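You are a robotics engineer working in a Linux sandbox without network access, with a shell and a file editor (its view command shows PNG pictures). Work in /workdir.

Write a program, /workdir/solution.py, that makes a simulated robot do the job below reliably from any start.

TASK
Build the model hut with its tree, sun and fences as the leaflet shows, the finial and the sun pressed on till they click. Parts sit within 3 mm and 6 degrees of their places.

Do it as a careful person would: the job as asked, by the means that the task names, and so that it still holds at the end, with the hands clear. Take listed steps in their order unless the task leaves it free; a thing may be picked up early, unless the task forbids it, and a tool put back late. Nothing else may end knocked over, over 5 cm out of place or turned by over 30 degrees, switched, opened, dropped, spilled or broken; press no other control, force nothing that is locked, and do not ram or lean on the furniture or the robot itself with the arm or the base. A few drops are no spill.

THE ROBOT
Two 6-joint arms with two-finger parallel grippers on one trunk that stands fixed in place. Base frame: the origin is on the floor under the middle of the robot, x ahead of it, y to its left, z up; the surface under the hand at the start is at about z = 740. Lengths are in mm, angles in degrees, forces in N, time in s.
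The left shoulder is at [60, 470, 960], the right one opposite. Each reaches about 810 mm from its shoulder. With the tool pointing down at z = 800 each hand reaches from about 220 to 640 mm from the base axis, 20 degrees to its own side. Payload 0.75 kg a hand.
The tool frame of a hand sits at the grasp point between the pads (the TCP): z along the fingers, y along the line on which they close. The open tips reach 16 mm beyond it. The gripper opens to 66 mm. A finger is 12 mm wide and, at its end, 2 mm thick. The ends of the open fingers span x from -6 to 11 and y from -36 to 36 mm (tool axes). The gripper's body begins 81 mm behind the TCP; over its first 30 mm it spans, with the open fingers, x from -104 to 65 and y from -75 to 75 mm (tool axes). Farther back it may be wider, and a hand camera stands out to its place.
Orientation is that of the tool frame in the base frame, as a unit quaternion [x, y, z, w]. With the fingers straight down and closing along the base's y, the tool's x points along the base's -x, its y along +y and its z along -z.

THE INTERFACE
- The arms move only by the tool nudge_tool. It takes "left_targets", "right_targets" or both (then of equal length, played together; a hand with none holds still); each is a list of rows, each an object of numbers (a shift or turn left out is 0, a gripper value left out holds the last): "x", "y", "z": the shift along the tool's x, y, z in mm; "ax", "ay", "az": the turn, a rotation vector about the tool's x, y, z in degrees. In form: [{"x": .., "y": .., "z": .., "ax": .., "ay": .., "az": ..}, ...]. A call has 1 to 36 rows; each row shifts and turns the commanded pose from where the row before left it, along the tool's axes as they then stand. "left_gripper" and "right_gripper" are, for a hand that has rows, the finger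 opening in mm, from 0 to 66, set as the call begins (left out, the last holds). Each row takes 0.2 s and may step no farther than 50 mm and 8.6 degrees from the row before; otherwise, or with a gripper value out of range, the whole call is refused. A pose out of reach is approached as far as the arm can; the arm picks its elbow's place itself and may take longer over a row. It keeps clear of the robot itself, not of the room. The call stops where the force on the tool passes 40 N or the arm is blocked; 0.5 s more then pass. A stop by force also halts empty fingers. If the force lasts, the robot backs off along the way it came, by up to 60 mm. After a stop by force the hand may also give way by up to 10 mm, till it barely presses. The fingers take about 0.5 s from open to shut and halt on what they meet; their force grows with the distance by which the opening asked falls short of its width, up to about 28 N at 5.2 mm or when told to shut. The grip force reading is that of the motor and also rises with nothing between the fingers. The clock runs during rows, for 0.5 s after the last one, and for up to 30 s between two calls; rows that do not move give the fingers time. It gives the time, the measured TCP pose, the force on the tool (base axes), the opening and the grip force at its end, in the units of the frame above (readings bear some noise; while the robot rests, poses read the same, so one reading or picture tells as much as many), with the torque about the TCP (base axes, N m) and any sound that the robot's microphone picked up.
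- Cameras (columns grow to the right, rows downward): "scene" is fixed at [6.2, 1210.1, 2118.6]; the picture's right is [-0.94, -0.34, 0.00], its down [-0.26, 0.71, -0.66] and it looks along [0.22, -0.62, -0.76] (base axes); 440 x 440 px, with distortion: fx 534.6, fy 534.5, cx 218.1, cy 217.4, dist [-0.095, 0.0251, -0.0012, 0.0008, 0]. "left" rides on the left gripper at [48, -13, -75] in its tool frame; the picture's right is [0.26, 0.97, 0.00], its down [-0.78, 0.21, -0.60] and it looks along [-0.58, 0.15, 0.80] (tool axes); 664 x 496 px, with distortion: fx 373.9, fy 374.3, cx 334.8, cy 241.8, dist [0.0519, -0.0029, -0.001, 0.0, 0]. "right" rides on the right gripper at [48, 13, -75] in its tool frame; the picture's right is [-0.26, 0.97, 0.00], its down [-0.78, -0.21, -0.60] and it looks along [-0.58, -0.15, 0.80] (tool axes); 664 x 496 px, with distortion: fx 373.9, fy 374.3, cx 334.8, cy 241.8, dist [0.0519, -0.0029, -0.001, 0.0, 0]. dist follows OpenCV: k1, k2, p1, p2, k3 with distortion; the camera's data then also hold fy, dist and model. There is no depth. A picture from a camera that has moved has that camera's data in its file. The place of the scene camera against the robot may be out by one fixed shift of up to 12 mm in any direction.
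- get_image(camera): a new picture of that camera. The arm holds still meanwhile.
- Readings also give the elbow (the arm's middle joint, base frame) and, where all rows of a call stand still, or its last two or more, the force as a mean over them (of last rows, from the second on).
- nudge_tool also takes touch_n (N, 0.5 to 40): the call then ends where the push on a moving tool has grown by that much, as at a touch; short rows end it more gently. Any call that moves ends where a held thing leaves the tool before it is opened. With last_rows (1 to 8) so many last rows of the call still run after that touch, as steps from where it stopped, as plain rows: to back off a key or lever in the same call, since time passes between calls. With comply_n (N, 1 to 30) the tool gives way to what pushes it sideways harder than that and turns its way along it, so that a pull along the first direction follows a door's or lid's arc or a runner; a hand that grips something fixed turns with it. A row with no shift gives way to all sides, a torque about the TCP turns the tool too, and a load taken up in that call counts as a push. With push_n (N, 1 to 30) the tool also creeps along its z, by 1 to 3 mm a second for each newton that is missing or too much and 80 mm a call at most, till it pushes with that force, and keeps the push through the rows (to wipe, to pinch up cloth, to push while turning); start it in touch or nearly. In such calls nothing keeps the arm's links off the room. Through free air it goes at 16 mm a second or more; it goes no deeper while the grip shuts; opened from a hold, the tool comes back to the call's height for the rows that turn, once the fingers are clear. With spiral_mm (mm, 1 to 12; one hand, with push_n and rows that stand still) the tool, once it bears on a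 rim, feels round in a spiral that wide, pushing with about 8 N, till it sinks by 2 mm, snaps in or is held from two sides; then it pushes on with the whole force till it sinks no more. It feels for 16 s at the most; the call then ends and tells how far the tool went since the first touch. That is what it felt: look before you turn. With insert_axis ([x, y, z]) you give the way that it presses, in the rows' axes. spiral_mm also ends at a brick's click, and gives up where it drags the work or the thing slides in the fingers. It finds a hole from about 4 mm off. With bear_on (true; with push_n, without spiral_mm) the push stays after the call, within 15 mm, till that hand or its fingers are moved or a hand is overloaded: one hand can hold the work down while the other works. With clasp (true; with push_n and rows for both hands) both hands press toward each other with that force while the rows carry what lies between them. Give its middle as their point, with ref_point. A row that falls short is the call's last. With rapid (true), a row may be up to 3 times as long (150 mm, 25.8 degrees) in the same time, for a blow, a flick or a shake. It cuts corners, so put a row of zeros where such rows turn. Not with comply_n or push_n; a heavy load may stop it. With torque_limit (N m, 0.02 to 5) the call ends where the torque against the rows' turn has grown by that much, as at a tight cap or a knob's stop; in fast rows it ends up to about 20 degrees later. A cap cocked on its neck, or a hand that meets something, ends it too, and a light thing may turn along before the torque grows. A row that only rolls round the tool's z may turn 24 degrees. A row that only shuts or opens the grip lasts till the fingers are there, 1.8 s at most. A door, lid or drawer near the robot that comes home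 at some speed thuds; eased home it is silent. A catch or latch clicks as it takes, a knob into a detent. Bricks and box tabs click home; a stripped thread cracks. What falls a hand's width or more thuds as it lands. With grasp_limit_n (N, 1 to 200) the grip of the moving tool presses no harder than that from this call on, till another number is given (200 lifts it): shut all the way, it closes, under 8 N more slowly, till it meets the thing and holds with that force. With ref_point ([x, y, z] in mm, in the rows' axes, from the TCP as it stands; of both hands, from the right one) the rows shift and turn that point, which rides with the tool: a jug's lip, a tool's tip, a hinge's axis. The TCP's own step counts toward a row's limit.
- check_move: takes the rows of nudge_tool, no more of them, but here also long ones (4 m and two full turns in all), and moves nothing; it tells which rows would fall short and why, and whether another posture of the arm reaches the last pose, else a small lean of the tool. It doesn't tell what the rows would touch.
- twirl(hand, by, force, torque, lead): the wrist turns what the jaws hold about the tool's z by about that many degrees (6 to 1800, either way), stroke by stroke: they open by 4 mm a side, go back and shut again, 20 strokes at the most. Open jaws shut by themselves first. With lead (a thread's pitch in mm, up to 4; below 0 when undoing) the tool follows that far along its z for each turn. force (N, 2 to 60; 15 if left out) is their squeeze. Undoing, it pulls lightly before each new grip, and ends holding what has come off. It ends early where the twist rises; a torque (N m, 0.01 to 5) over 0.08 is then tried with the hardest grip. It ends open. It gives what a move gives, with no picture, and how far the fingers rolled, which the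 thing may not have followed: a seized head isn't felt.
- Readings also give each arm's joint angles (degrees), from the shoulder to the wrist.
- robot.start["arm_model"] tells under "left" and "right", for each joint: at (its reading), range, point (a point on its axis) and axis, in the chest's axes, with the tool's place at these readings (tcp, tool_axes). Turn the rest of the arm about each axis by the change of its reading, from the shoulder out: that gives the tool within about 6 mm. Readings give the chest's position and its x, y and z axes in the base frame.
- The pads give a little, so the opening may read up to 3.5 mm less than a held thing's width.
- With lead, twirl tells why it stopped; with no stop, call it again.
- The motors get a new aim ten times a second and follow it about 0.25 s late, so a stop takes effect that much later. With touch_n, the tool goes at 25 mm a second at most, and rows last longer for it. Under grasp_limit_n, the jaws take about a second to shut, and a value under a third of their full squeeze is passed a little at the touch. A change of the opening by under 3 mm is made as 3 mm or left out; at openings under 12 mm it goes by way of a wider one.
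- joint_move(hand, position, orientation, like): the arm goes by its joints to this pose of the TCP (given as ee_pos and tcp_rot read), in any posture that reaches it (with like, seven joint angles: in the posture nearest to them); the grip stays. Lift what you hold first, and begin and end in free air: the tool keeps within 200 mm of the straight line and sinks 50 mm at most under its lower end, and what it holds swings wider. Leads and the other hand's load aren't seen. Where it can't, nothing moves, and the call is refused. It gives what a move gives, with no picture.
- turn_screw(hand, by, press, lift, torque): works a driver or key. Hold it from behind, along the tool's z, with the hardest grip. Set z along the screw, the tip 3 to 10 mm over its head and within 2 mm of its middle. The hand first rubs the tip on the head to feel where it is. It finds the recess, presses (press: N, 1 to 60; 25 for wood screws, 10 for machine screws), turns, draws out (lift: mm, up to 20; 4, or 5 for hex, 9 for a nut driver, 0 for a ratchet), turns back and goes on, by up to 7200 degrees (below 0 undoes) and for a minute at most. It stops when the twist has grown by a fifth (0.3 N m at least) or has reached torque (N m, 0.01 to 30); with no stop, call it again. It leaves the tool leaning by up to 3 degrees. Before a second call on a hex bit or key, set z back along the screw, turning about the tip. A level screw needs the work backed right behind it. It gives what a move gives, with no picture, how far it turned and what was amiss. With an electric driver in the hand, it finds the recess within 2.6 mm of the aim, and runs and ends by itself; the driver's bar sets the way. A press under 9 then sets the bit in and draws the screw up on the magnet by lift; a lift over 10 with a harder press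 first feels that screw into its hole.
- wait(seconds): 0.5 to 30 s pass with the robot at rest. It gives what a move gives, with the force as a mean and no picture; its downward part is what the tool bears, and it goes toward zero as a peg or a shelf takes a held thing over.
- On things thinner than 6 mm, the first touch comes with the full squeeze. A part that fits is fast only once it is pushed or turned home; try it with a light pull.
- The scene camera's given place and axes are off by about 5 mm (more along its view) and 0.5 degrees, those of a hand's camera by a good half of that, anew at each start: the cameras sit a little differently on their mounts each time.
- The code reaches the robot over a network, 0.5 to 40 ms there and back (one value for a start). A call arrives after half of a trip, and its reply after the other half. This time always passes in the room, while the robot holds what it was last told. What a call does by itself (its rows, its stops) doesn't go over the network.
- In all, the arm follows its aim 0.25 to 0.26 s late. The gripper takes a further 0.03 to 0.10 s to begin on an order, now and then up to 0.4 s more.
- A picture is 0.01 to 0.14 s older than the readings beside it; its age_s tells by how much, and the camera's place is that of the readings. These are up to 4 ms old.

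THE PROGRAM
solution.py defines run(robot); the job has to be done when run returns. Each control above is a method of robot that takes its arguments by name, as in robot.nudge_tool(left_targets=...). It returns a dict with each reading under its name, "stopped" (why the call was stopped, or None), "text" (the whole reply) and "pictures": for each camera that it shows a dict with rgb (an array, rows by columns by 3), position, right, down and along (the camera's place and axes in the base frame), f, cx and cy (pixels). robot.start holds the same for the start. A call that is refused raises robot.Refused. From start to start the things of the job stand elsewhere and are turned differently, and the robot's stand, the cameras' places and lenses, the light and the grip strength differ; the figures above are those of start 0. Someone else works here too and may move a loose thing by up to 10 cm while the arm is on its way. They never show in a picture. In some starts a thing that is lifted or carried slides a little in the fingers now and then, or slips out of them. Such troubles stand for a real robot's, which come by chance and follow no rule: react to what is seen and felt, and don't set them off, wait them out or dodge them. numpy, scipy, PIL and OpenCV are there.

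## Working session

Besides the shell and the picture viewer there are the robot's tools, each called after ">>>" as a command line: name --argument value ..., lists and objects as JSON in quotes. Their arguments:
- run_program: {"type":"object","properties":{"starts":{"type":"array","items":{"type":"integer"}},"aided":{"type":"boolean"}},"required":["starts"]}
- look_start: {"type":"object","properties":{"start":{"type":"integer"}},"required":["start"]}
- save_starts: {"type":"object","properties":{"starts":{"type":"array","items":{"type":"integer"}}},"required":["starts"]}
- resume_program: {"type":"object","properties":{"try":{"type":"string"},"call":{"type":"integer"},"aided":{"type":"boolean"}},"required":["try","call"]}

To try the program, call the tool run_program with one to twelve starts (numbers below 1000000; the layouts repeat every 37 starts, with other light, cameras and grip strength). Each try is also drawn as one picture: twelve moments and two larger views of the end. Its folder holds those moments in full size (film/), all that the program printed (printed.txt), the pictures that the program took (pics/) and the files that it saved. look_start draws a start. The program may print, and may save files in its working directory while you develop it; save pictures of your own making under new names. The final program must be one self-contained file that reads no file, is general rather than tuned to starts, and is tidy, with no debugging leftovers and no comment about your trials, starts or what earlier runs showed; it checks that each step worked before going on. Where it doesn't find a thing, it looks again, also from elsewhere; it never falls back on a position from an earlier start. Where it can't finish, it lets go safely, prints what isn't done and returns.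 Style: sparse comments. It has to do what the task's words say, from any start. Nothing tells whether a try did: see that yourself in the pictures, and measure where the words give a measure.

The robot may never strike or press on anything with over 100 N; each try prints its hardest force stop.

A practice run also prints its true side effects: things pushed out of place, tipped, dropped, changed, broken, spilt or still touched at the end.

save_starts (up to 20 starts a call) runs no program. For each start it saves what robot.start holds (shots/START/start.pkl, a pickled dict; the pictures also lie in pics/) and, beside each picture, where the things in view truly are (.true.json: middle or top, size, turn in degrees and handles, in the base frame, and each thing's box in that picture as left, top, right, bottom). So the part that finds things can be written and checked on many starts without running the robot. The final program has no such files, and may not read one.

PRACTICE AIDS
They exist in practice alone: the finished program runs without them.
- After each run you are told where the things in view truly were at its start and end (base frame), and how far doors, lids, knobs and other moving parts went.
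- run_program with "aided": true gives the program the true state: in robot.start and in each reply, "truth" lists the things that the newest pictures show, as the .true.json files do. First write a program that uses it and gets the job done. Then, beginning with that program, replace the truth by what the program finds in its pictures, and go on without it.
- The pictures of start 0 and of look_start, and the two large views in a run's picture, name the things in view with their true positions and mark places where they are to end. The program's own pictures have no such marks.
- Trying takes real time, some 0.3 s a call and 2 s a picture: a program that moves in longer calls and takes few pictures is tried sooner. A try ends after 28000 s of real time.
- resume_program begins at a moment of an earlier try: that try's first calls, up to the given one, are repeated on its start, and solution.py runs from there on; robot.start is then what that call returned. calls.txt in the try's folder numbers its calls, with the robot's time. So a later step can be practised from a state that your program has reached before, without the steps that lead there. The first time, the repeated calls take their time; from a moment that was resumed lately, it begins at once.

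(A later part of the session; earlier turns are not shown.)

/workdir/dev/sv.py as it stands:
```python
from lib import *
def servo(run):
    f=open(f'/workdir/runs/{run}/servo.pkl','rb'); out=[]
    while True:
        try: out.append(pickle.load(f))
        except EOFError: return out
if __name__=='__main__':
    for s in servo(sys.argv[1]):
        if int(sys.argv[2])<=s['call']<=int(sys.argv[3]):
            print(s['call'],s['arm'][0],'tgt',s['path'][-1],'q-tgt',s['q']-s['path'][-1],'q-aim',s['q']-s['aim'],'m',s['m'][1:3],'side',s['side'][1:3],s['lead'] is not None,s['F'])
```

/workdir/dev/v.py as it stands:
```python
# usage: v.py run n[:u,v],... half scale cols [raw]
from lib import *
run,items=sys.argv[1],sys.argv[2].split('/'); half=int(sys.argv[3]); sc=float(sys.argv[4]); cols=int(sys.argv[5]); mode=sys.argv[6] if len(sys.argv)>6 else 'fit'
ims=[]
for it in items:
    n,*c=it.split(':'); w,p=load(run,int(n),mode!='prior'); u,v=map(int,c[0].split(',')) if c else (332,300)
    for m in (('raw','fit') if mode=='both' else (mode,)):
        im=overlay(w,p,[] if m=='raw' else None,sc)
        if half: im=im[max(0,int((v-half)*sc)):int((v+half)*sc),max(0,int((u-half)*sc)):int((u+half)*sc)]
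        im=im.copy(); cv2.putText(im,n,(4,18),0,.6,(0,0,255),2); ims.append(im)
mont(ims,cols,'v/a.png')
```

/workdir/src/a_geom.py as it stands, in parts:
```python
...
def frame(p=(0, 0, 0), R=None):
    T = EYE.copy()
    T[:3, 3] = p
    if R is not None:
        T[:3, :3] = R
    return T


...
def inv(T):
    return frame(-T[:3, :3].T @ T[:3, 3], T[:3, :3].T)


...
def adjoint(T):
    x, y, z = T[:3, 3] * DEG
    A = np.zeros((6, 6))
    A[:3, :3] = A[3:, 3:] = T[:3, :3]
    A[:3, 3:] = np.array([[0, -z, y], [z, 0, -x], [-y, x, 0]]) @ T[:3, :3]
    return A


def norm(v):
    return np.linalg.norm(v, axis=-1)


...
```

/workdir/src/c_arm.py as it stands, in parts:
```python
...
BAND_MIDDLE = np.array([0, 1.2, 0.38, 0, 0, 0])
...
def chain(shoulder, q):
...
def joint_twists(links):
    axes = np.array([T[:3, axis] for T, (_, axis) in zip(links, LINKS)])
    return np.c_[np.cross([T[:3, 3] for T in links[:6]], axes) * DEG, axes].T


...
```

>>> resume_program --try "041_start77" --call 476

```text
start 77: the program ran to its end; ended at 904 s after 2 calls; force stops 0; side effects: none; picture: runs/042_start77/film.png
truly, at the start (base frame, mm): model lawn middle [461.0, 76.0, 753.0], turned -1.0 degrees; grooved corner post middle [342.0, 470.0, 789.0], turned -91.0 degrees; grooved corner post middle [341.0, 414.0, 789.0], turned -91.0 degrees; grooved corner post middle [340.0, 358.0, 789.0], turned -91.0 degrees; grooved corner post middle [339.0, 302.0, 789.0], turned -91.0 degrees; door wall middle [480.0, 438.0, 783.0], turned -91.0 degrees; window wall middle [477.0, 328.0, 783.0], turned -91.0 degrees; plain wall middle [555.0, 437.0, 783.0], turned -91.0 degrees; plain wall middle [552.0, 327.0, 783.0], turned -91.0 degrees; picket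 fence middle [408.0, 440.0, 770.0], turned -91.0 degrees; picket fence middle [405.0, 330.0, 770.0], turned -91.0 degrees; large roof tier middle [545.0, -192.0, 772.0], turned -87.0 degrees; medium roof tier middle [391.0, -191.0, 776.0], turned -87.0 degrees; small roof tier middle [377.0, -382.0, 773.0], turned 122.0 degrees; tree trunk middle [470.0, -342.0, 801.0], turned -87.0 degrees; large tree crown middle [528.0, -327.0, 769.0], turned -87.0 degrees
truly, at the end (base frame, mm): model lawn middle [409.0, 48.0, 753.0], turned 1.0 degrees; grooved corner post middle [430.0, 25.0, 795.0], turned 91.0 degrees; grooved corner post middle [345.0, 23.0, 795.0], turned 1.0 degrees; grooved corner post middle [428.0, 109.0, 795.0], turned -179.0 degrees; grooved corner post middle [344.0, 108.0, 795.0], turned -89.0 degrees; door wall middle [388.0, 24.0, 801.0], turned 1.0 degrees; window wall middle [429.0, 67.0, 801.0], turned 91.0 degrees; plain wall middle [344.0, 65.0, 801.0], turned -89.0 degrees; plain wall middle [387.0, 108.0, 801.0], turned -179.0 degrees; picket fence middle [407.0, 439.0, 770.0], turned -91.0 degrees; picket fence middle [405.0, 329.0, 770.0], turned -91.0 degrees; large roof tier middle [386.0, 66.0, 850.0], turned -59.0 degrees; medium roof tier middle [386.0, 65.0, 875.0], turned -14.0 degrees; small roof tier middle [386.0, 65.0, 897.0], turned -88.0 degrees; tree trunk middle [470.0, -342.0, 801.0], turned -87.0 degrees; small tree crown middle [672.0, -171.0, 753.0], turned 176.0 degrees
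['t: 898.9', "right joints allow a turn about the tool's z of: [270.0, -70.0]"] None ['stopped', 'text', 't', 'left_ee_pos', 'left_tcp_rot', 'left_force', 'left_torque', 'left_finger_gap', 'left_grasp_force', 'left_joint angles', 'left_elbow', 'right_ee_pos', 'right_tcp_rot', 'right_force', 'right_torque', 'right_finger_gap', 'right_grasp_force', 'right_joint angles', 'right_elbow', "right joints allow a turn about the tool's z of", 'chest position', 'chest axes', 'pictures'] [-1.91 -1.29 -1.3   1.13  0.71  1.26]
['t: 904.1', "right joints allow a turn about the tool's z of: [310.0, -30.0]"] [-1.29  0.11 -1.31 -0.5   0.1  -2.79]
```

```bash
cd /workdir/dev; python - <<'EOF'
from sv import *
R=[];sat=[]
for run in sorted(glob.glob('/workdir/runs/04[01]_*')):
    run=os.path.basename(run); S=servo(run)
    for side in ('left','right'):
        A=[s for s in S if s['arm']==side and s['lead'] is None and s['done']]
        for i,s in enumerate(A):
            if run=='041_start77' and side=='right' and s['call']>478: break
            P=s['path']
            if norm(P[-1]-s['q0'])>25:
                R.append((P[:,2].max(),*(s['q']-P[-1]),*(s['m']+0.7*(s['q']-P[-1])-BAND_MIDDLE)))
                if P[:,2].max()>142: print(run,side[0],s['call'],'elbow %.0f'%P[:,2].max(),s['q']-P[-1])
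            j=np.abs(s['m']-BAND_MIDDLE)>1.99
            if j.any(): sat.append((run[4:],side[0],s['call'],np.flatnonzero(j).tolist(),(s['m']-BAND_MIDDLE)[j].tolist()))
R=np.array(R); print(len(R)); 
for p in (50,90,99,99.9,100): print(p,np.percentile(np.abs(R[:,1:7]),p,axis=0),np.percentile(np.abs(R[:,7:]),p,axis=0))
print(sat)
EOF
```

```text
040_start46 r 274 elbow 142 [ 0.37  0.93 -0.01  0.3   0.07  0.34]
041_start77 r 478 elbow 155 [-2.62 -0.83 -2.21  0.08  0.46 -1.62]
041_start80 l 688 elbow 146 [-0.18 -0.69  0.76  0.35 -0.44 -1.23]
041_start80 l 695 elbow 146 [ 0.23 -0.64  0.33  0.23 -0.36  0.21]
041_start80 l 697 elbow 146 [-0.13 -0.45  0.53 -1.8  -0.47  2.02]
2423
50 [0.13 0.5  0.32 0.17 0.24 0.25] [0.11 0.29 0.26 0.12 0.2  0.17]
90 [0.4  1.29 0.88 0.5  0.61 0.68] [0.33 0.85 0.77 0.35 0.57 0.46]
99 [0.77 1.94 1.57 1.04 1.07 1.25] [0.64 1.34 1.61 0.65 1.01 0.92]
99.9 [1.17 2.43 2.38 2.01 1.56 2.22] [1.04 1.7  2.13 1.33 1.26 1.44]
100 [2.62 2.49 3.02 2.3  1.87 2.65] [1.84 1.82 2.36 1.77 1.41 1.78]
[('start45', 'r', 663, [2], [-2.0]), ('start66', 'l', 342, [2], [-2.0]), ('start66', 'l', 344, [2], [-2.0]), ('start66', 'l', 346, [1, 2], [2.0, -2.0]), ('start74', 'r', 333, [2], [2.0]), ('start74', 'r', 334, [2], [2.0]), ('start74', 'r', 391, [2], [2.0]), ('start74', 'r', 392, [2], [2.0]), ('start75', 'l', 595, [2], [-2.0]), ('start76', 'r', 639, [2], [2.0]), ('start77', 'l', 789, [2], [2.0]), ('start79', 'l', 252, [2], [2.0]), ('start79', 'l', 299, [2], [2.0]), ('start79', 'l', 300, [2], [2.0]), ('start79', 'l', 301, [2], [2.0]), ('start79', 'l', 302, [2], [2.0]), ('start79', 'l', 303, [2], [2.0]), ('start79', 'l', 304, [2], [2.0]), ('start79', 'l', 354, [2], [2.0]), ('start79', 'l', 451, [2], [2.0]), ('start79', 'l', 510, [2], [2.0]), ('start79', 'l', 511, [2], [2.0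]), ('start79', 'r', 630, [2], [-2.0]), ('start79', 'r', 631, [2], [-2.0]), ('start79', 'r', 632, [2], [-2.0]), ('start79', 'r', 633, [2], [-2.0]), ('start80', 'l', 545, [2], [2.0]), ('start80', 'l', 548, [2], [2.0]), ('start80', 'l', 652, [2], [2.0]), ('start80', 'l', 654, [2], [2.0]), ('start80', 'l', 769, [2], [2.0]), ('start80', 'l', 825, [2], [2.0]), ('start80', 'l', 829, [2], [2.0]), ('start80', 'l', 845, [2], [2.0]), ('start80', 'l', 847, [2], [2.0]), ('start81', 'l', 694, [3, 5], [2.0, -2.0])]
```

```bash
cd /workdir/dev; cat > sv5.py <<'EOF'
from sv import *
B=np.array([0.3,2.25,0.78,0.26,0.38,0.3])
for run in sys.argv[1:]:
  S=servo(run)
  for side in 'lr':
    sh=np.array([60,470*(1 if side=='l' else -1),960.]); out=[]
    A=[s for s in S if s['arm'][0]==side and s['lead'] is None and s['rest'] and s['done']]
    for k in range(0,len(A)-20,45):
        rows=[];b=[]
        for s in A[k:k+45]:
            L=chain(sh,s['q']); J=adjoint(frame(-np.array([400,sh[1]*0.4,900])))@joint_twists(L); Ji=np.linalg.inv(J)
            W=1/np.array([.3,.6,.4,.5,.3,.5])
            rows.append(W[:,None]*Ji); b.append(W*(s['q']-s['aim']-BAND_MIDDLE+s['side']*B/2))
        x=np.linalg.lstsq(np.vstack(rows),np.hstack(b),rcond=None)[0]
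        out.append('%d:%s'%(A[k]['call'],x[:3].round().astype(int).tolist()))
    print(run[4:],side,*out)
EOF
python sv5.py 041_start7{4,5,9} 041_start8{0,1,2} 040_start66; python sv.py 041_start79 296 306 | cut -c1-220
```

```text
start74 l 4:[0, 0, -1] 131:[0, 1, -3] 229:[0, 2, -4] 409:[0, 1, -1] 573:[-1, 2, -2] 703:[-2, 2, 0] 811:[-2, 3, -1]
start74 r 2:[0, -1, 1] 373:[-1, -2, -5] 609:[-2, -1, -8]
start75 l 4:[0, 0, -1] 115:[0, -1, -3] 229:[0, 0, -3] 434:[2, 0, -2] 654:[1, 1, -2]
start75 r 2:[1, 0, 1] 372:[0, 1, 2] 539:[-1, 1, 0]
start79 l 4:[1, 0, -3] 132:[-1, 0, -4] 225:[-2, 2, -6] 337:[0, 3, -2] 627:[0, 0, 1] 757:[0, 0, 1] 863:[1, -1, 2]
start79 r 2:[0, 0, -1] 387:[1, 0, -1] 571:[2, -1, 1]
start80 l 4:[0, 0, 1] 133:[-1, 1, -2] 239:[-2, 0, -1] 406:[-2, 1, -1] 588:[-1, 1, -2] 697:[-3, 2, -3] 789:[-3, 1, -3]
start80 r 2:[0, 0, -1] 359:[-1, 1, -1] 523:[0, 1, 0]
start81 l 4:[0, 0, -1] 131:[0, 1, -1] 225:[0, 1, -2] 345:[2, 1, -3] 567:[1, 1, -3] 726:[2, 1, -3]
start81 r 2:[0, 0, 0] 429:[-2, 0, 0] 579:[-1, 1, 0]
start82 l 4:[0, 0, 0] 145:[0, 1, 1] 256:[1, 0, 0] 495:[1, 1, 4] 694:[2, 1, 6]
start82 r 2:[1, 0, -1] 348:[1, 1, -1] 448:[1, 0, -1] 575:[1, 0, -1]
start66 l 4:[0, 0, -1] 125:[1, -1, -2] 237:[2, -2, -3] 406:[1, 0, -1] 609:[1, 1, 0] 740:[1, 2, -1]
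start66 r 2:[0, 0, -1] 380:[0, 1, 0] 586:[1, -1, 2]
298 l tgt [-52.54  41.01  56.87   4.91  87.95  42.53] q-tgt [-0.06 -0.27  0.96 -0.   -0.56 -0.01] q-aim [-0.22 -0.77  2.92 -0.05 -1.78 -0.16] m [0.63 2.35] side [1. 1.] False [1.0, -1.3, 2.6]
299 l tgt [-52.54  41.01  56.87   4.91  87.95  42.53] q-tgt [-0.03 -0.2   0.98  0.09 -0.42  0.02] q-aim [-0.21 -0.82  3.75  0.04 -2.27 -0.16] m [0.5  2.38] side [ 1. -1.] False [-8.1, 9.5, -1.2]
300 l tgt [-52.54  41.12  57.26   4.91  87.46  42.51] q-tgt [-0.02  0.05  0.55  0.06  0.1   0.04] q-aim [-0.22 -0.67  3.33  0.24 -1.7  -0.11] m [0.41 2.38] side [ 1. -1.] False [-4.7, 7.0, 0.3]
301 l tgt [-52.54  41.12  57.26   4.91  87.46  42.51] q-tgt [-0.    0.08  0.37 -0.17  0.13 -0.16] q-aim [-0.21  0.29  3.14  0.11 -1.48 -0.29] m [0.43 2.38] side [ 0.2 -1. ] False [-5.8, 8.5, -2.6]
302 l tgt [-52.54  41.12  57.26   4.91  87.46  42.51] q-tgt [-0.05  0.06  0.17  0.09  0.14  0.02] q-aim [-0.26  1.65  2.94  0.03 -1.42 -0.48] m [0.47 2.38] side [-1. -1.] False [1.7, -2.4, -2.4]
303 l tgt [-52.54  41.12  57.26   4.91  87.46  42.51] q-tgt [ 0.04  0.06  0.1  -0.02  0.19  0.13] q-aim [-0.19  1.68  2.87  0.15 -1.31 -0.3 ] m [0.49 2.38] side [-1. -1.] False [4.1, -5.6, -1.9]
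304 l tgt [-52.54  41.12  57.26   4.91  87.46  42.51] q-tgt [ 0.05  0.13 -0.1  -0.02  0.31  0.15] q-aim [-0.07  1.78  2.67  0.11 -1.1   0.02] m [0.52 2.38] side [-1. -1.] False [4.0, -5.0, -1.7]
305 l tgt [-51.62  39.03  63.04   2.74  81.01  43.6 ] q-tgt [-0.12  0.21  0.31  0.39 -0.03 -0.34] q-aim [-0.32  1.91  2.26  0.61 -1.3  -0.7 ] m [0.58 2.34] side [-1.  1.] True [9.4, -12.5, 0.5]
```

```bash
cd /workdir; grep -E "crown" runs/041_start85/log.txt | grep -v "   pic" | cut -c1-200; grep -E "pic (162|182|204) " runs/041_start85/log.txt; grep -E "crown" runs/041_start75/log.txt | grep -v "   pic" | cut -c1-200 | head -8;  awk '$1>=20 && $1<=100' runs/041_start76/log.txt | grep -v "    lead" | cut -c1-170 | grep -v "pic \(2[5-9]\|3[0-9]\) "; python dev/v.py 041_start85 162/182/204 330 0.6 3 prior
```

```text
  52  274 EXAMINE small crown True [ 592. -352.  778.] [ 588.9 -348.6  761.3] yaw 7 tilt 42.6 pic 24
 598 1198 TAKE large crown right cost 1.6 lean 0 [ 0.  0. 14.] 55 66 66 from [ 499.3 -312.3  758. ] yaw -8 tilt 0.0 to [306.   0. 740.] pic 162
 601 1207 TROUBLE the large crown is not where it was | close_on < take < fill pic 162
 633 1267 EXAMINE large crown True [ 500. -312.  775.] [ 499.2 -312.5  757.6] yaw 7 tilt 0.3 pic 177
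 633 1279 TAKE large crown right cost 1.6 lean 0 [ 0.  0. 14.] 55 66 66 from [ 499.2 -312.5  757.6] yaw 7 tilt 0.3 to [306. -40. 740.] pic 178
 649 1303 TAKE large crown left cost 1.6 lean 10 [ 0.  0. 14.] 55 66 66 from [305.7 -40.2 740.7] yaw 15 tilt 0.0 to [518. 181. 828.] pic 182
 652 1311 TROUBLE the large crown is not where it was | close_on < take < fill pic 182
 685 1395 EXAMINE large crown True [352.  12. 763.] [356.9  12.1 740.2] yaw -0 tilt 0.3 pic 197
 685 1396 TAKE large crown left cost 1.6 lean 10 [ 0.  0. 14.] 55 66 66 from [356.9  12.1 740.2] yaw -0 tilt 0.3 to [518. 181. 828.] pic 198
 713 1443 GAUGE large crown 0.92 [ 0.01 -0.14 -0.08  0.51 -0.   -0.  ] misfit 0.13 pic 203
 713 1450 TAKE small crown right cost 3.2 lean 40 [ 0.  0. 13.] 42 58 58 from [ 588.6 -348.6  761.4] yaw 7 tilt 43.0 to [306. -40. 740.] pic 204
 716 1459 TROUBLE the small crown is not where it was | close_on < take < fill pic 204
 749 1535 EXAMINE small crown True [ 596. -352.  778.] [ 593.  -350.8  757.7] yaw -0 tilt 0.1 pic 219
 749 1538 TAKE small crown right cost 1.6 lean 0 [ 0.  0. 13.] 42 58 58 from [ 593.  -350.8  757.7] yaw -0 tilt 0.1 to [305. -40. 740.] pic 220
 767 1566 TAKE small crown left cost 1.6 lean 10 [ 0.  0. 13.] 42 58 58 from [306.1 -39.1 740.1] yaw 60 tilt 0.2 to [518. 180. 850.] pic 224
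 796 1610 GAUGE small crown 0.93 [-0.01 -0.19 -0.   -0.12  0.06 -0.  ] misfit 0.19 pic 229
 932 1902 MEASURE small crown [0.27 0.04] [ 0.45 -0.16] [ 0.56 -0.22] pic 268
 601 1206    pic 162 r tra:93 lc:38
 601 1206    pic 162 r tra:94 lc:53
 601 1207    pic 162 r tra:94 lc:52
 652 1311    pic 182 l tra:69 lc:1
 652 1311    pic 182 l tra:69 lc:3
 652 1311    pic 182 l tra:69 lc:1
 716 1457    pic 204 r tra:100 sc:42
 716 1458    pic 204 r tra:100 sc:45
 716 1459    pic 204 r tra:100 sc:54
 547  937 TAKE large crown right cost 1.5 lean 10 [ 0.  0. 14.] 55 66 66 from [ 553.  -451.7  758. ] yaw 1 tilt 0.0 to [ 447. -112.  828.] pic 140
 578  984 GAUGE large crown 0.87 [ 0.35 -0.32 -0.1   0.48 -0.22 -0.  ] misfit 0.24 pic 145
 578  985 TAKE small crown right cost 1.4 lean 10 [ 0.  0. 13.] 42 58 58 from [ 612.8 -450.8  758. ] yaw 1 tilt 0.0 to [ 447. -112.  850.] pic 146
 581  992 TROUBLE the small crown is not where it was | close_on < take < fill pic 146
 613 1056 EXAMINE small crown True [ 604. -384.  778.] [ 604.1 -384.2  758. ] yaw 0 tilt 0.0 pic 161
 613 1056 TAKE small crown right cost 1.4 lean 10 [ 0.  0. 13.] 42 58 58 from [ 604.1 -384.2  758. ] yaw 0 tilt 0.0 to [ 448. -111.  850.] pic 162
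 636 1094 GAUGE small crown 0.90 [-0.29  0.02 -0.12 -0.35  0.23 -0.  ] misfit 0.07 pic 167
 794 1444 MEASURE small crown [0.23 0.27] [ 0.53 -0.19] [0.07 0.27] pic 207
  28   65    pic 7 r law:100
  28   66    pic 8 r law:99
  28   67    pic 9 r law:99
  28   67    pic 7 r law:100
  28   68    pic 8 r law:99
  28   68    pic 9 r law:99
  28   68    pic 8 r 
  28   68    pic 9 r 
  28   68    pic 10 r 
  28   68    pic 11 r 
  28   68    pic 12 r 
  28   68    pic 8 r 
  28   68    pic 9 r 
  28   68    pic 10 r 
  28   68    pic 11 r 
  28   68    pic 12 r 
  28   71    pic 8 r 
  28   72    pic 9 r tra:84
  28   72    pic 10 r tra:82
  28   73    pic 11 r tra:84
  28   73    pic 12 r tra:72
  28   73    pic 11 r tra:84
  28   74    pic 9 r tra:84
  28   74    pic 10 r tra:82
  28   74    pic 12 r tra:71
  28   74    pic 8 r 
  30  119    pic 13 r tra:67
  32  122    pic 14 r law:98 tra:62
  34  128    pic 15 r tra:35
  34  144 EXAMINE small roof True [ 356. -400.  769.] [ 339.8 -413.7  758. ] yaw 0 tilt 0.1 pic 15
  36  150    pic 16 r law:100 tra:92
  38  153    pic 17 r tra:79
  40  156    pic 18 r tra:81
  40  190 EXAMINE small crown True [ 592. -392.  778.] [ 591.5 -394.9  757.8] yaw 0 tilt 0.1 pic 18
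  43  200    pic 19 l law:100 tra:100
  45  203    pic 20 l law:100 tra:100
  47  208    pic 21 l law:100 tra:100
  47  218 EXAMINE sun True [520. 272. 767.] [518.9 268.4 757.3] yaw 0 tilt 0.0 pic 21
  47  225 SLIDE [452.1  33.9 766. ] yaw 36 tilt 0.0 to [392.1  43.9 766. ] yaw 81 tilt 0.0
  49  232    pic 22 l law:100 tra:100
  51  234    pic 23 l law:100
  53  236     lower True [-0.42 -0.12 -2.33] [0.9, -2.7, 3.6]
  54  237     lower True [-1.02 -2.43  0.57] [-8.3, 9.5, 1.5]
  55  238     lower True [-0.95 -2.8   1.71] [-8.8, 8.0, 1.6]
  66  247    pic 24 l law:64
  66  247 TROUBLE the lawn did not follow the hand | slide_lawn < bring_lawn pic 24
  66  247    CHECKPOINT trouble1 call 66
  66  247 SURVEY 2 pic 25
  89  288    CHECKPOINT seat0 call 89
  89  288 TAKE post left cost 1.4 lean 0 [ 0.  0. 50.] 20 36 36 from [345.9 279.8 748. ] yaw 1 tilt 0.0 to [315. -10. 754.] pic 36
  96  301  closed 19.1 29.7 [-0.12  0.   -0.47  0.   -0.09  0.  ]
  98  305  held 19.0 [-1.26  0.09 -1.01  0.09 -0.19  0.04]
```

View /workdir/v/a.png

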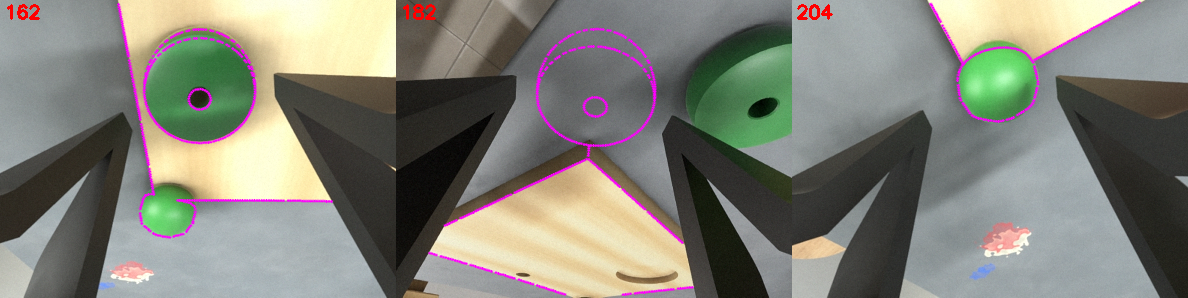

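```bash
cd /workdir; ls; wc -l src/*.py; cat src/c_arm.py
```

```text
__pycache__
dev
final_031.py
final_038.py
pics
runs
shots
solution.py
src
src_bak_026
src_bak_030
src_bak_039
src_v1
start0
v
   237 src/a_geom.py
   135 src/b_parts.py
   267 src/c_arm.py
   480 src/d_vision.py
   171 src/d_weigh.py
   209 src/e_plan.py
   161 src/e_site.py
   212 src/f_look.py
   156 src/g_hand.py
   264 src/h_mate.py
    96 src/i_job.py
     0 src/t_all.py
    27 src/t_exp.py
    41 src/t_ins.py
    32 src/t_insp.py
    23 src/t_micro.py
    10 src/t_res.py
    33 src/t_survey.py
   130 src/z_debug.py
  2684 total
# ---------------------------------------------------------------- arms

LINKS = [((0, 0, 0), 2), ((0, 0, 0), 1), ((59.55, 0, 300), 1), ((0, 0, 300), 2), ((0, 0, 0), 1), ((0, 0, 0), 2)]
HAND_LENGTH = 199.75
JOINT_LOW = np.array([-150, -60, 18, -165, 12, -171])
JOINT_HIGH = np.array([150, 67, 165, 165, 121, 171])
STRETCH = 594
# Friction lets a joint rest anywhere in a band round its command.
BAND = np.array([0.3, 2.25, 0.78, 0.26, 0.38, 0.3])
BAND_MIDDLE = np.array([0, 1.2, 0.38, 0, 0, 0])
STIFFNESS = np.array([150, 265, 227, 78, 37, 10]) * DEG
OFFSET, SAG, BASE, TIP, DRIFT, MOUNT = (slice(*s) for s in ((0, 6), (6, 10), (10, 16), (16, 22), (22, 28), (28, 34)))
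LINKAGE = slice(0, MOUNT.start)
ARM_SIGMA = np.r_[[2.5] * 6, 0.1, 0.2, 0.8, 0.8, [6] * 3, [0.5] * 3, [0.4] * 3, [0.2] * 3,
                  [0.3] * 3, [0.1] * 3, [2.6] * 3, [0.35] * 3]
FINGER_TIP = 16.41


def chain(shoulder, q):
    T, out = frame(shoulder), []
    for (offset, axis), a in zip(LINKS, q):
        c, s = math.cos(a * DEG), math.sin(a * DEG)
        T = T @ frame(offset, ((c, -s, 0), (s, c, 0), (0, 0, 1)) if axis == 2 else ((c, 0, s), (0, 1, 0), (-s, 0, c)))
        out.append(T)
    return out + [T @ frame((0, 0, HAND_LENGTH))]


def solve(shoulder, T):
    x, y, z = T[:3, 3] - HAND_LENGTH * T[:3, 2] - shoulder
    r = math.hypot(x, y)
    bend = math.acos(min(1, max(-1, (r * r + z * z - 305.85 ** 2 - 300 ** 2) / (2 * 305.85 * 300))))
    lean = math.atan2(r, z) - math.atan2(300 * math.sin(bend), 305.85 + 300 * math.cos(bend))
    waist = math.atan2(y, x)
    c, s, cp, sp = math.cos(waist), math.sin(waist), math.cos(lean + bend), math.sin(lean + bend)
    W = np.array([[c * cp, s * cp, -sp], [-s, c, 0], [c * sp, s * sp, cp]]) @ T[:3, :3]
    wrist = math.atan2(W[1, 2], W[0, 2]), math.acos(min(1, max(-1, W[2, 2]))), math.atan2(W[2, 1], -W[2, 0])
    return np.array([waist, lean, bend, *wrist]) / DEG + (0, -11.227, 11.227, 0, 0, 0)


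def joint_twists(links):
    axes = np.array([T[:3, axis] for T, (_, axis) in zip(links, LINKS)])
    return np.c_[np.cross([T[:3, 3] for T in links[:6]], axes) * DEG, axes].T


def weight_torques(links):
    masses = [(1.0, links[2][:3, 3], 1), (0.8, links[3][:3, 3], 2), (0.6, carry(links[6], (0, 0, -110)), 4)]
    J = joint_twists(links) / DEG
    return np.array([sum(-0.01 * m * (J[2, j] + np.cross(J[3:, j], p * DEG)[2]) for m, p, last in masses if j <= last)
                     for j in range(1, 5)])


def finger_section(depth):
    """Extent in x and y of a finger, measured from its pad, this far behind its tip."""
    knuckle = np.interp(depth, (42, 56, 72, 82), (0, 8, 5, 0))
    return (max(-1.35 - 0.359 * depth, -27), min(8.33 + 0.207 * depth + knuckle, 28), min(2.69 + 0.415 * depth, 24))


def finger_shape(side):
    shape = Shape('black')

    def at(x, y, depth):
        return np.array([[x, side * y, FINGER_TIP - depth]])

    lines = [(at(9.16, 4.35, 4), at(15.78, 17.63, 36), (0.5, 0.5 * side, 0.7)),
             (at(6.8, 0, 0), at(0.15, 0, 0), (0, -0.7 * side, 0.7)),
             (at(-2.79, 0.4, 4), at(-22.89, 5.94, 60), (-0.7, -0.7 * side, 0))]
    facing = np.array([9, 0, -9])
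    for A, B, outward in lines:
        shape.add(A, B, outward + facing, outward - facing, SMOOTH)
    for depths in ((-0.6, 42), (42, 56, 75)):
        corners = []
        for d in depths:
            x0, x1, thick = finger_section(d)
            corners += [at(x, y, d) for x in (x0 - 0.8, x1 + 0.8) for y in (0.1 * d - 0.2, thick + 0.8)]
        shape.block(np.vstack(corners))
    return shape


def finger_balls():
    balls = []
    for d in (1, 4, 8, 13, 19, 26, 34, 43, 53, 64, 76, 88):
        x0, x1, thick = finger_section(d)
        r = min(thick / 2, 5)
        for x in np.linspace(x0 + r, x1 - r, 3 if d < 30 else 5):
            balls += [(x, y, FINGER_TIP - d, r) for y in ((r,) if d < 10 else (r + 0.05 * d, thick - r))]
    return np.array(balls)


PALM = (Shape('black').block(np.vstack([level(rect(56, 160), z) for z in (-62, -200)]))
        .block(np.vstack([level(rect(46, 50, 52), z) for z in (-60, -105)])))
FINGERS = {side: finger_shape(side) for side in (-1, 1)}
FINGER_BALLS = finger_balls()
BODY_BALLS = np.array([(x, y, z, 12) for x in (-13, 13) for y in np.linspace(-65, 65, 10) for z in (-92, -110)]
                      + [(54, y, -84, 15) for y in (-13, 13)] + [(34, 0, -94, 14), (-45, 0, -122, 20)]
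                      + [(-82, y, z, 24) for y in (-10, 10) for z in (-112, -130)]
                      + [(0, 0, z, 38) for z in (-135, -165, -200)], float)


def hand_balls(gap, margin=4):
    finger = FINGER_BALLS + (0, gap / 2, 0, 0)
    return np.vstack([finger, finger * (1, -1, 1, 1), BODY_BALLS + (0, 0, 0, margin)])


def moved(T, balls):
    return np.c_[carry(T, balls[:, :3]), balls[:, 3]]


class Arm:
    """One arm: its readings, its command, and the model that turns readings into the true pose."""

    def __init__(self, side, robot, at):
        self.side, self.robot, self.at = side, robot, at
        self.sign = 1 if side == 'left' else -1
        self.shoulder = np.array([60.0, 470 * self.sign, 960])
        self.par = np.zeros(len(ARM_SIGMA))
        self.note(robot.start)
        self.command, self.adrift = self.reading, True
        self.mount = inv(self.reading) @ camera_pose(robot.start['pictures'][side])
        self.band_middle, self.band_side = BAND_MIDDLE.copy(), np.zeros(6)
        self.seen_from, self.held, self.held_width, self.opening, self.other = self.q, None, 0, 66, None
        self.balance, self.taken_from = np.ones(3, np.float32), None

    def note(self, reply):
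        self.reading = frame(reply[self.side + '_ee_pos'], Rotation.from_quat(reply[self.side + '_tcp_rot']).as_matrix())
        self.q = solve(self.shoulder, self.reading)
        self.gap = reply[self.side + '_finger_gap']
        self.reply = reply

    def base(self):
        return frame(self.shoulder) @ twist(self.par[BASE]) @ frame(-self.shoulder)

    def error(self, q):
        load = weight_torques(chain(self.shoulder, q))
        return self.par[OFFSET] + np.r_[0, self.par[SAG] * load, 0], load

    def pose(self, q=None):
        q = self.q if q is None else q
        return self.base() @ chain(self.shoulder, q + self.error(q)[0])[6] @ twist(self.par[TIP] + self.par[DRIFT])

    def jacobian(self, size, q=None):
        q = self.q if q is None else q
        error, load = self.error(q)
        links = chain(self.shoulder, q + error)
        J = np.zeros((6, len(self.par)))
        J[:, OFFSET] = adjoint(self.base()) @ joint_twists(links)
        J[:, SAG] = J[:, 1:5] * load
        J[:, BASE] = adjoint(frame(self.shoulder))
        J[:, TIP] = J[:, DRIFT] = adjoint(self.base() @ links[6])
        full = np.zeros((6, size))
        full[:, self.at] = J
        return full

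    def eye(self):
        return self.mount @ twist(self.par[MOUNT])

    def joints(self, T, exact=True):
        """Joint readings that put the tool truly at T, or None where it is out of reach."""
        T = inv(self.base()) @ T @ inv(twist(self.par[TIP] + self.par[DRIFT]))
        if norm(T[:3, 3] - HAND_LENGTH * T[:3, 2] - self.shoulder) > STRETCH + 7 * exact:
            return None
        true = solve(self.shoulder, T)
        q = true - self.par[OFFSET]
        if exact:
            q = true - self.error(q)[0]
        return q if (q > JOINT_LOW - 2 * exact).all() and (q < JOINT_HIGH + 2 * exact).all() else None

    def balls(self, q=None, gap=None):
        q = self.q if q is None else q
        links = chain(self.shoulder, q + self.par[OFFSET])
        forearm = np.linspace(links[2][:3, 3], links[3][:3, 3], 6)
        return np.vstack([moved(self.base() @ links[6], hand_balls(self.gap if gap is None else gap)), level(forearm, 45)])

    def laden_balls(self, q=None, gap=None):
        balls = self.balls(q, gap)
        return np.vstack([balls, moved(self.pose(q) @ self.held.T, self.held.shape.cloud)]) if self.held else balls

    def shapes(self):
        T = self.pose()
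        return [(FINGERS[side], T @ frame((0, side * self.gap / 2, 0))) for side in (-1, 1)] + [(PALM, T)]

    def send(self, poses, gap=None, rest=0, **options):
        rows, last = [], self.command
        for T in poses:
            step = untwist(inv(last) @ T)
            n = int(max(norm(step[:3]) / 49, norm(step[3:]) / 8.5)) + 1
            for A, B in itertools.pairwise([blend(last, T, k / n) for k in range(n + 1)]):
                rows.append(dict(zip(('x', 'y', 'z', 'ax', 'ay', 'az'), map(float, untwist(inv(A) @ B)))))
            last = T
        rows += [{'x': 0.0}] * rest
        if gap is not None:
            self.opening = options[self.side + '_gripper'] = float(np.clip(gap, 0, 66))
        for k in range(0, len(rows), 36):
            self.note(self.robot.nudge_tool(**{self.side + '_targets': rows[k:k + 36]}, **options))
            self.other.note(self.reply)
            if self.reply['stopped'] or 'out of reach' in self.reply['text']:
                self.command, self.band_side, self.adrift = self.reading, np.zeros(6), True
                if not self.reply['stopped']:
                    self.catch_up()
                return False
        self.command = last
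        return True

    def catch_up(self):
        """At the start and after a stop the robot's own command is unknown; this sets one that keeps the arm where it is."""
        if self.adrift:
            T, like = chain(self.shoulder, self.q - BAND_MIDDLE)[6], self.reply[self.side + '_joint angles']
            with contextlib.suppress(self.robot.Refused):
                self.note(self.robot.joint_move(hand=self.side, position=T[:3, 3].tolist(), like=like,
                                                orientation=Rotation.from_matrix(T[:3, :3]).as_quat().tolist()))
                self.command, self.band_middle, self.band_side, self.adrift = T, BAND_MIDDLE.copy(), np.zeros(6), False

    def lead_for(self, force):
        """How far the commands must lead the joints for the tool to push with this force."""
        links = chain(self.shoulder, self.q)
        return (adjoint(frame(-links[6][:3, 3])) @ joint_twists(links))[:3].T @ force / DEG / 1000 / STIFFNESS

    def follow(self, path, lead=None, **options):
        """Goes through joint positions, leading each joint across its friction band; lead is for moves in touch."""
        poses, q, gain = [], self.q, 0.45 if norm(path[-1] - self.q) < 5 else 0.7
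        for target in path:
            self.band_side = np.clip(self.band_side + (target - q) / 0.06, -1, 1)
            q = target
            aim = q - self.band_middle + self.band_side * BAND / 2 + (0 if lead is None else lead)
            aim[2] = max(aim[2], 16)
            poses.append(chain(self.shoulder, aim)[6])
        done = self.send(poses, **options)
        if done and lead is None:
            self.band_middle = np.clip(self.band_middle + gain * (self.q - q), BAND_MIDDLE - 2, BAND_MIDDLE + 2)
        return done

    def ease(self, lead):
        """Takes back a lead, so that the tool rests where it is."""
        self.follow([self.q] * 2, lead=lead / 2)
        self.follow([self.q] * 2, lead=0)

    def trace(self, poses, **options):
        path = [self.joints(T) for T in poses]
        if path[-1] is None:
            raise Trouble('out of reach')
        return self.follow([q for q in path if q is not None], **options)

    def line(self, T, step=12, **options):
        A = self.pose()
        way = untwist(inv(A) @ T)
        n = int(max(norm(way[:3]) / step, norm(way[3:]) / 5)) + 1
        return self.trace([blend(A, T, k / n) for k in range(1, n + 1)], **options)

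    def sweep(self, stations, **options):
        path, q = [], self.q
        for target in stations:
            way = untwist(inv(chain(self.shoulder, q)[6]) @ chain(self.shoulder, target)[6])
            pace = 28 if self.held else 36
            n = int(max(norm(way[:3]) / pace, norm(way[3:]) / 7, np.abs(target - q).max() / 7.5)) + 2
            shares = np.cumsum(np.r_[0.5, np.ones(n - 1), 0.4])
            path += [q + (target - q) * w for w in shares / shares[-1]]
            q = target
        return self.follow(path, **options)

    def grip(self, gap, rest=3):
        return self.send([], gap, rest)


def camera_pose(picture):
    U, _, V = np.linalg.svd(np.c_[picture['right'], picture['down'], picture['along']])
    return frame(picture['position'], U @ V)
```

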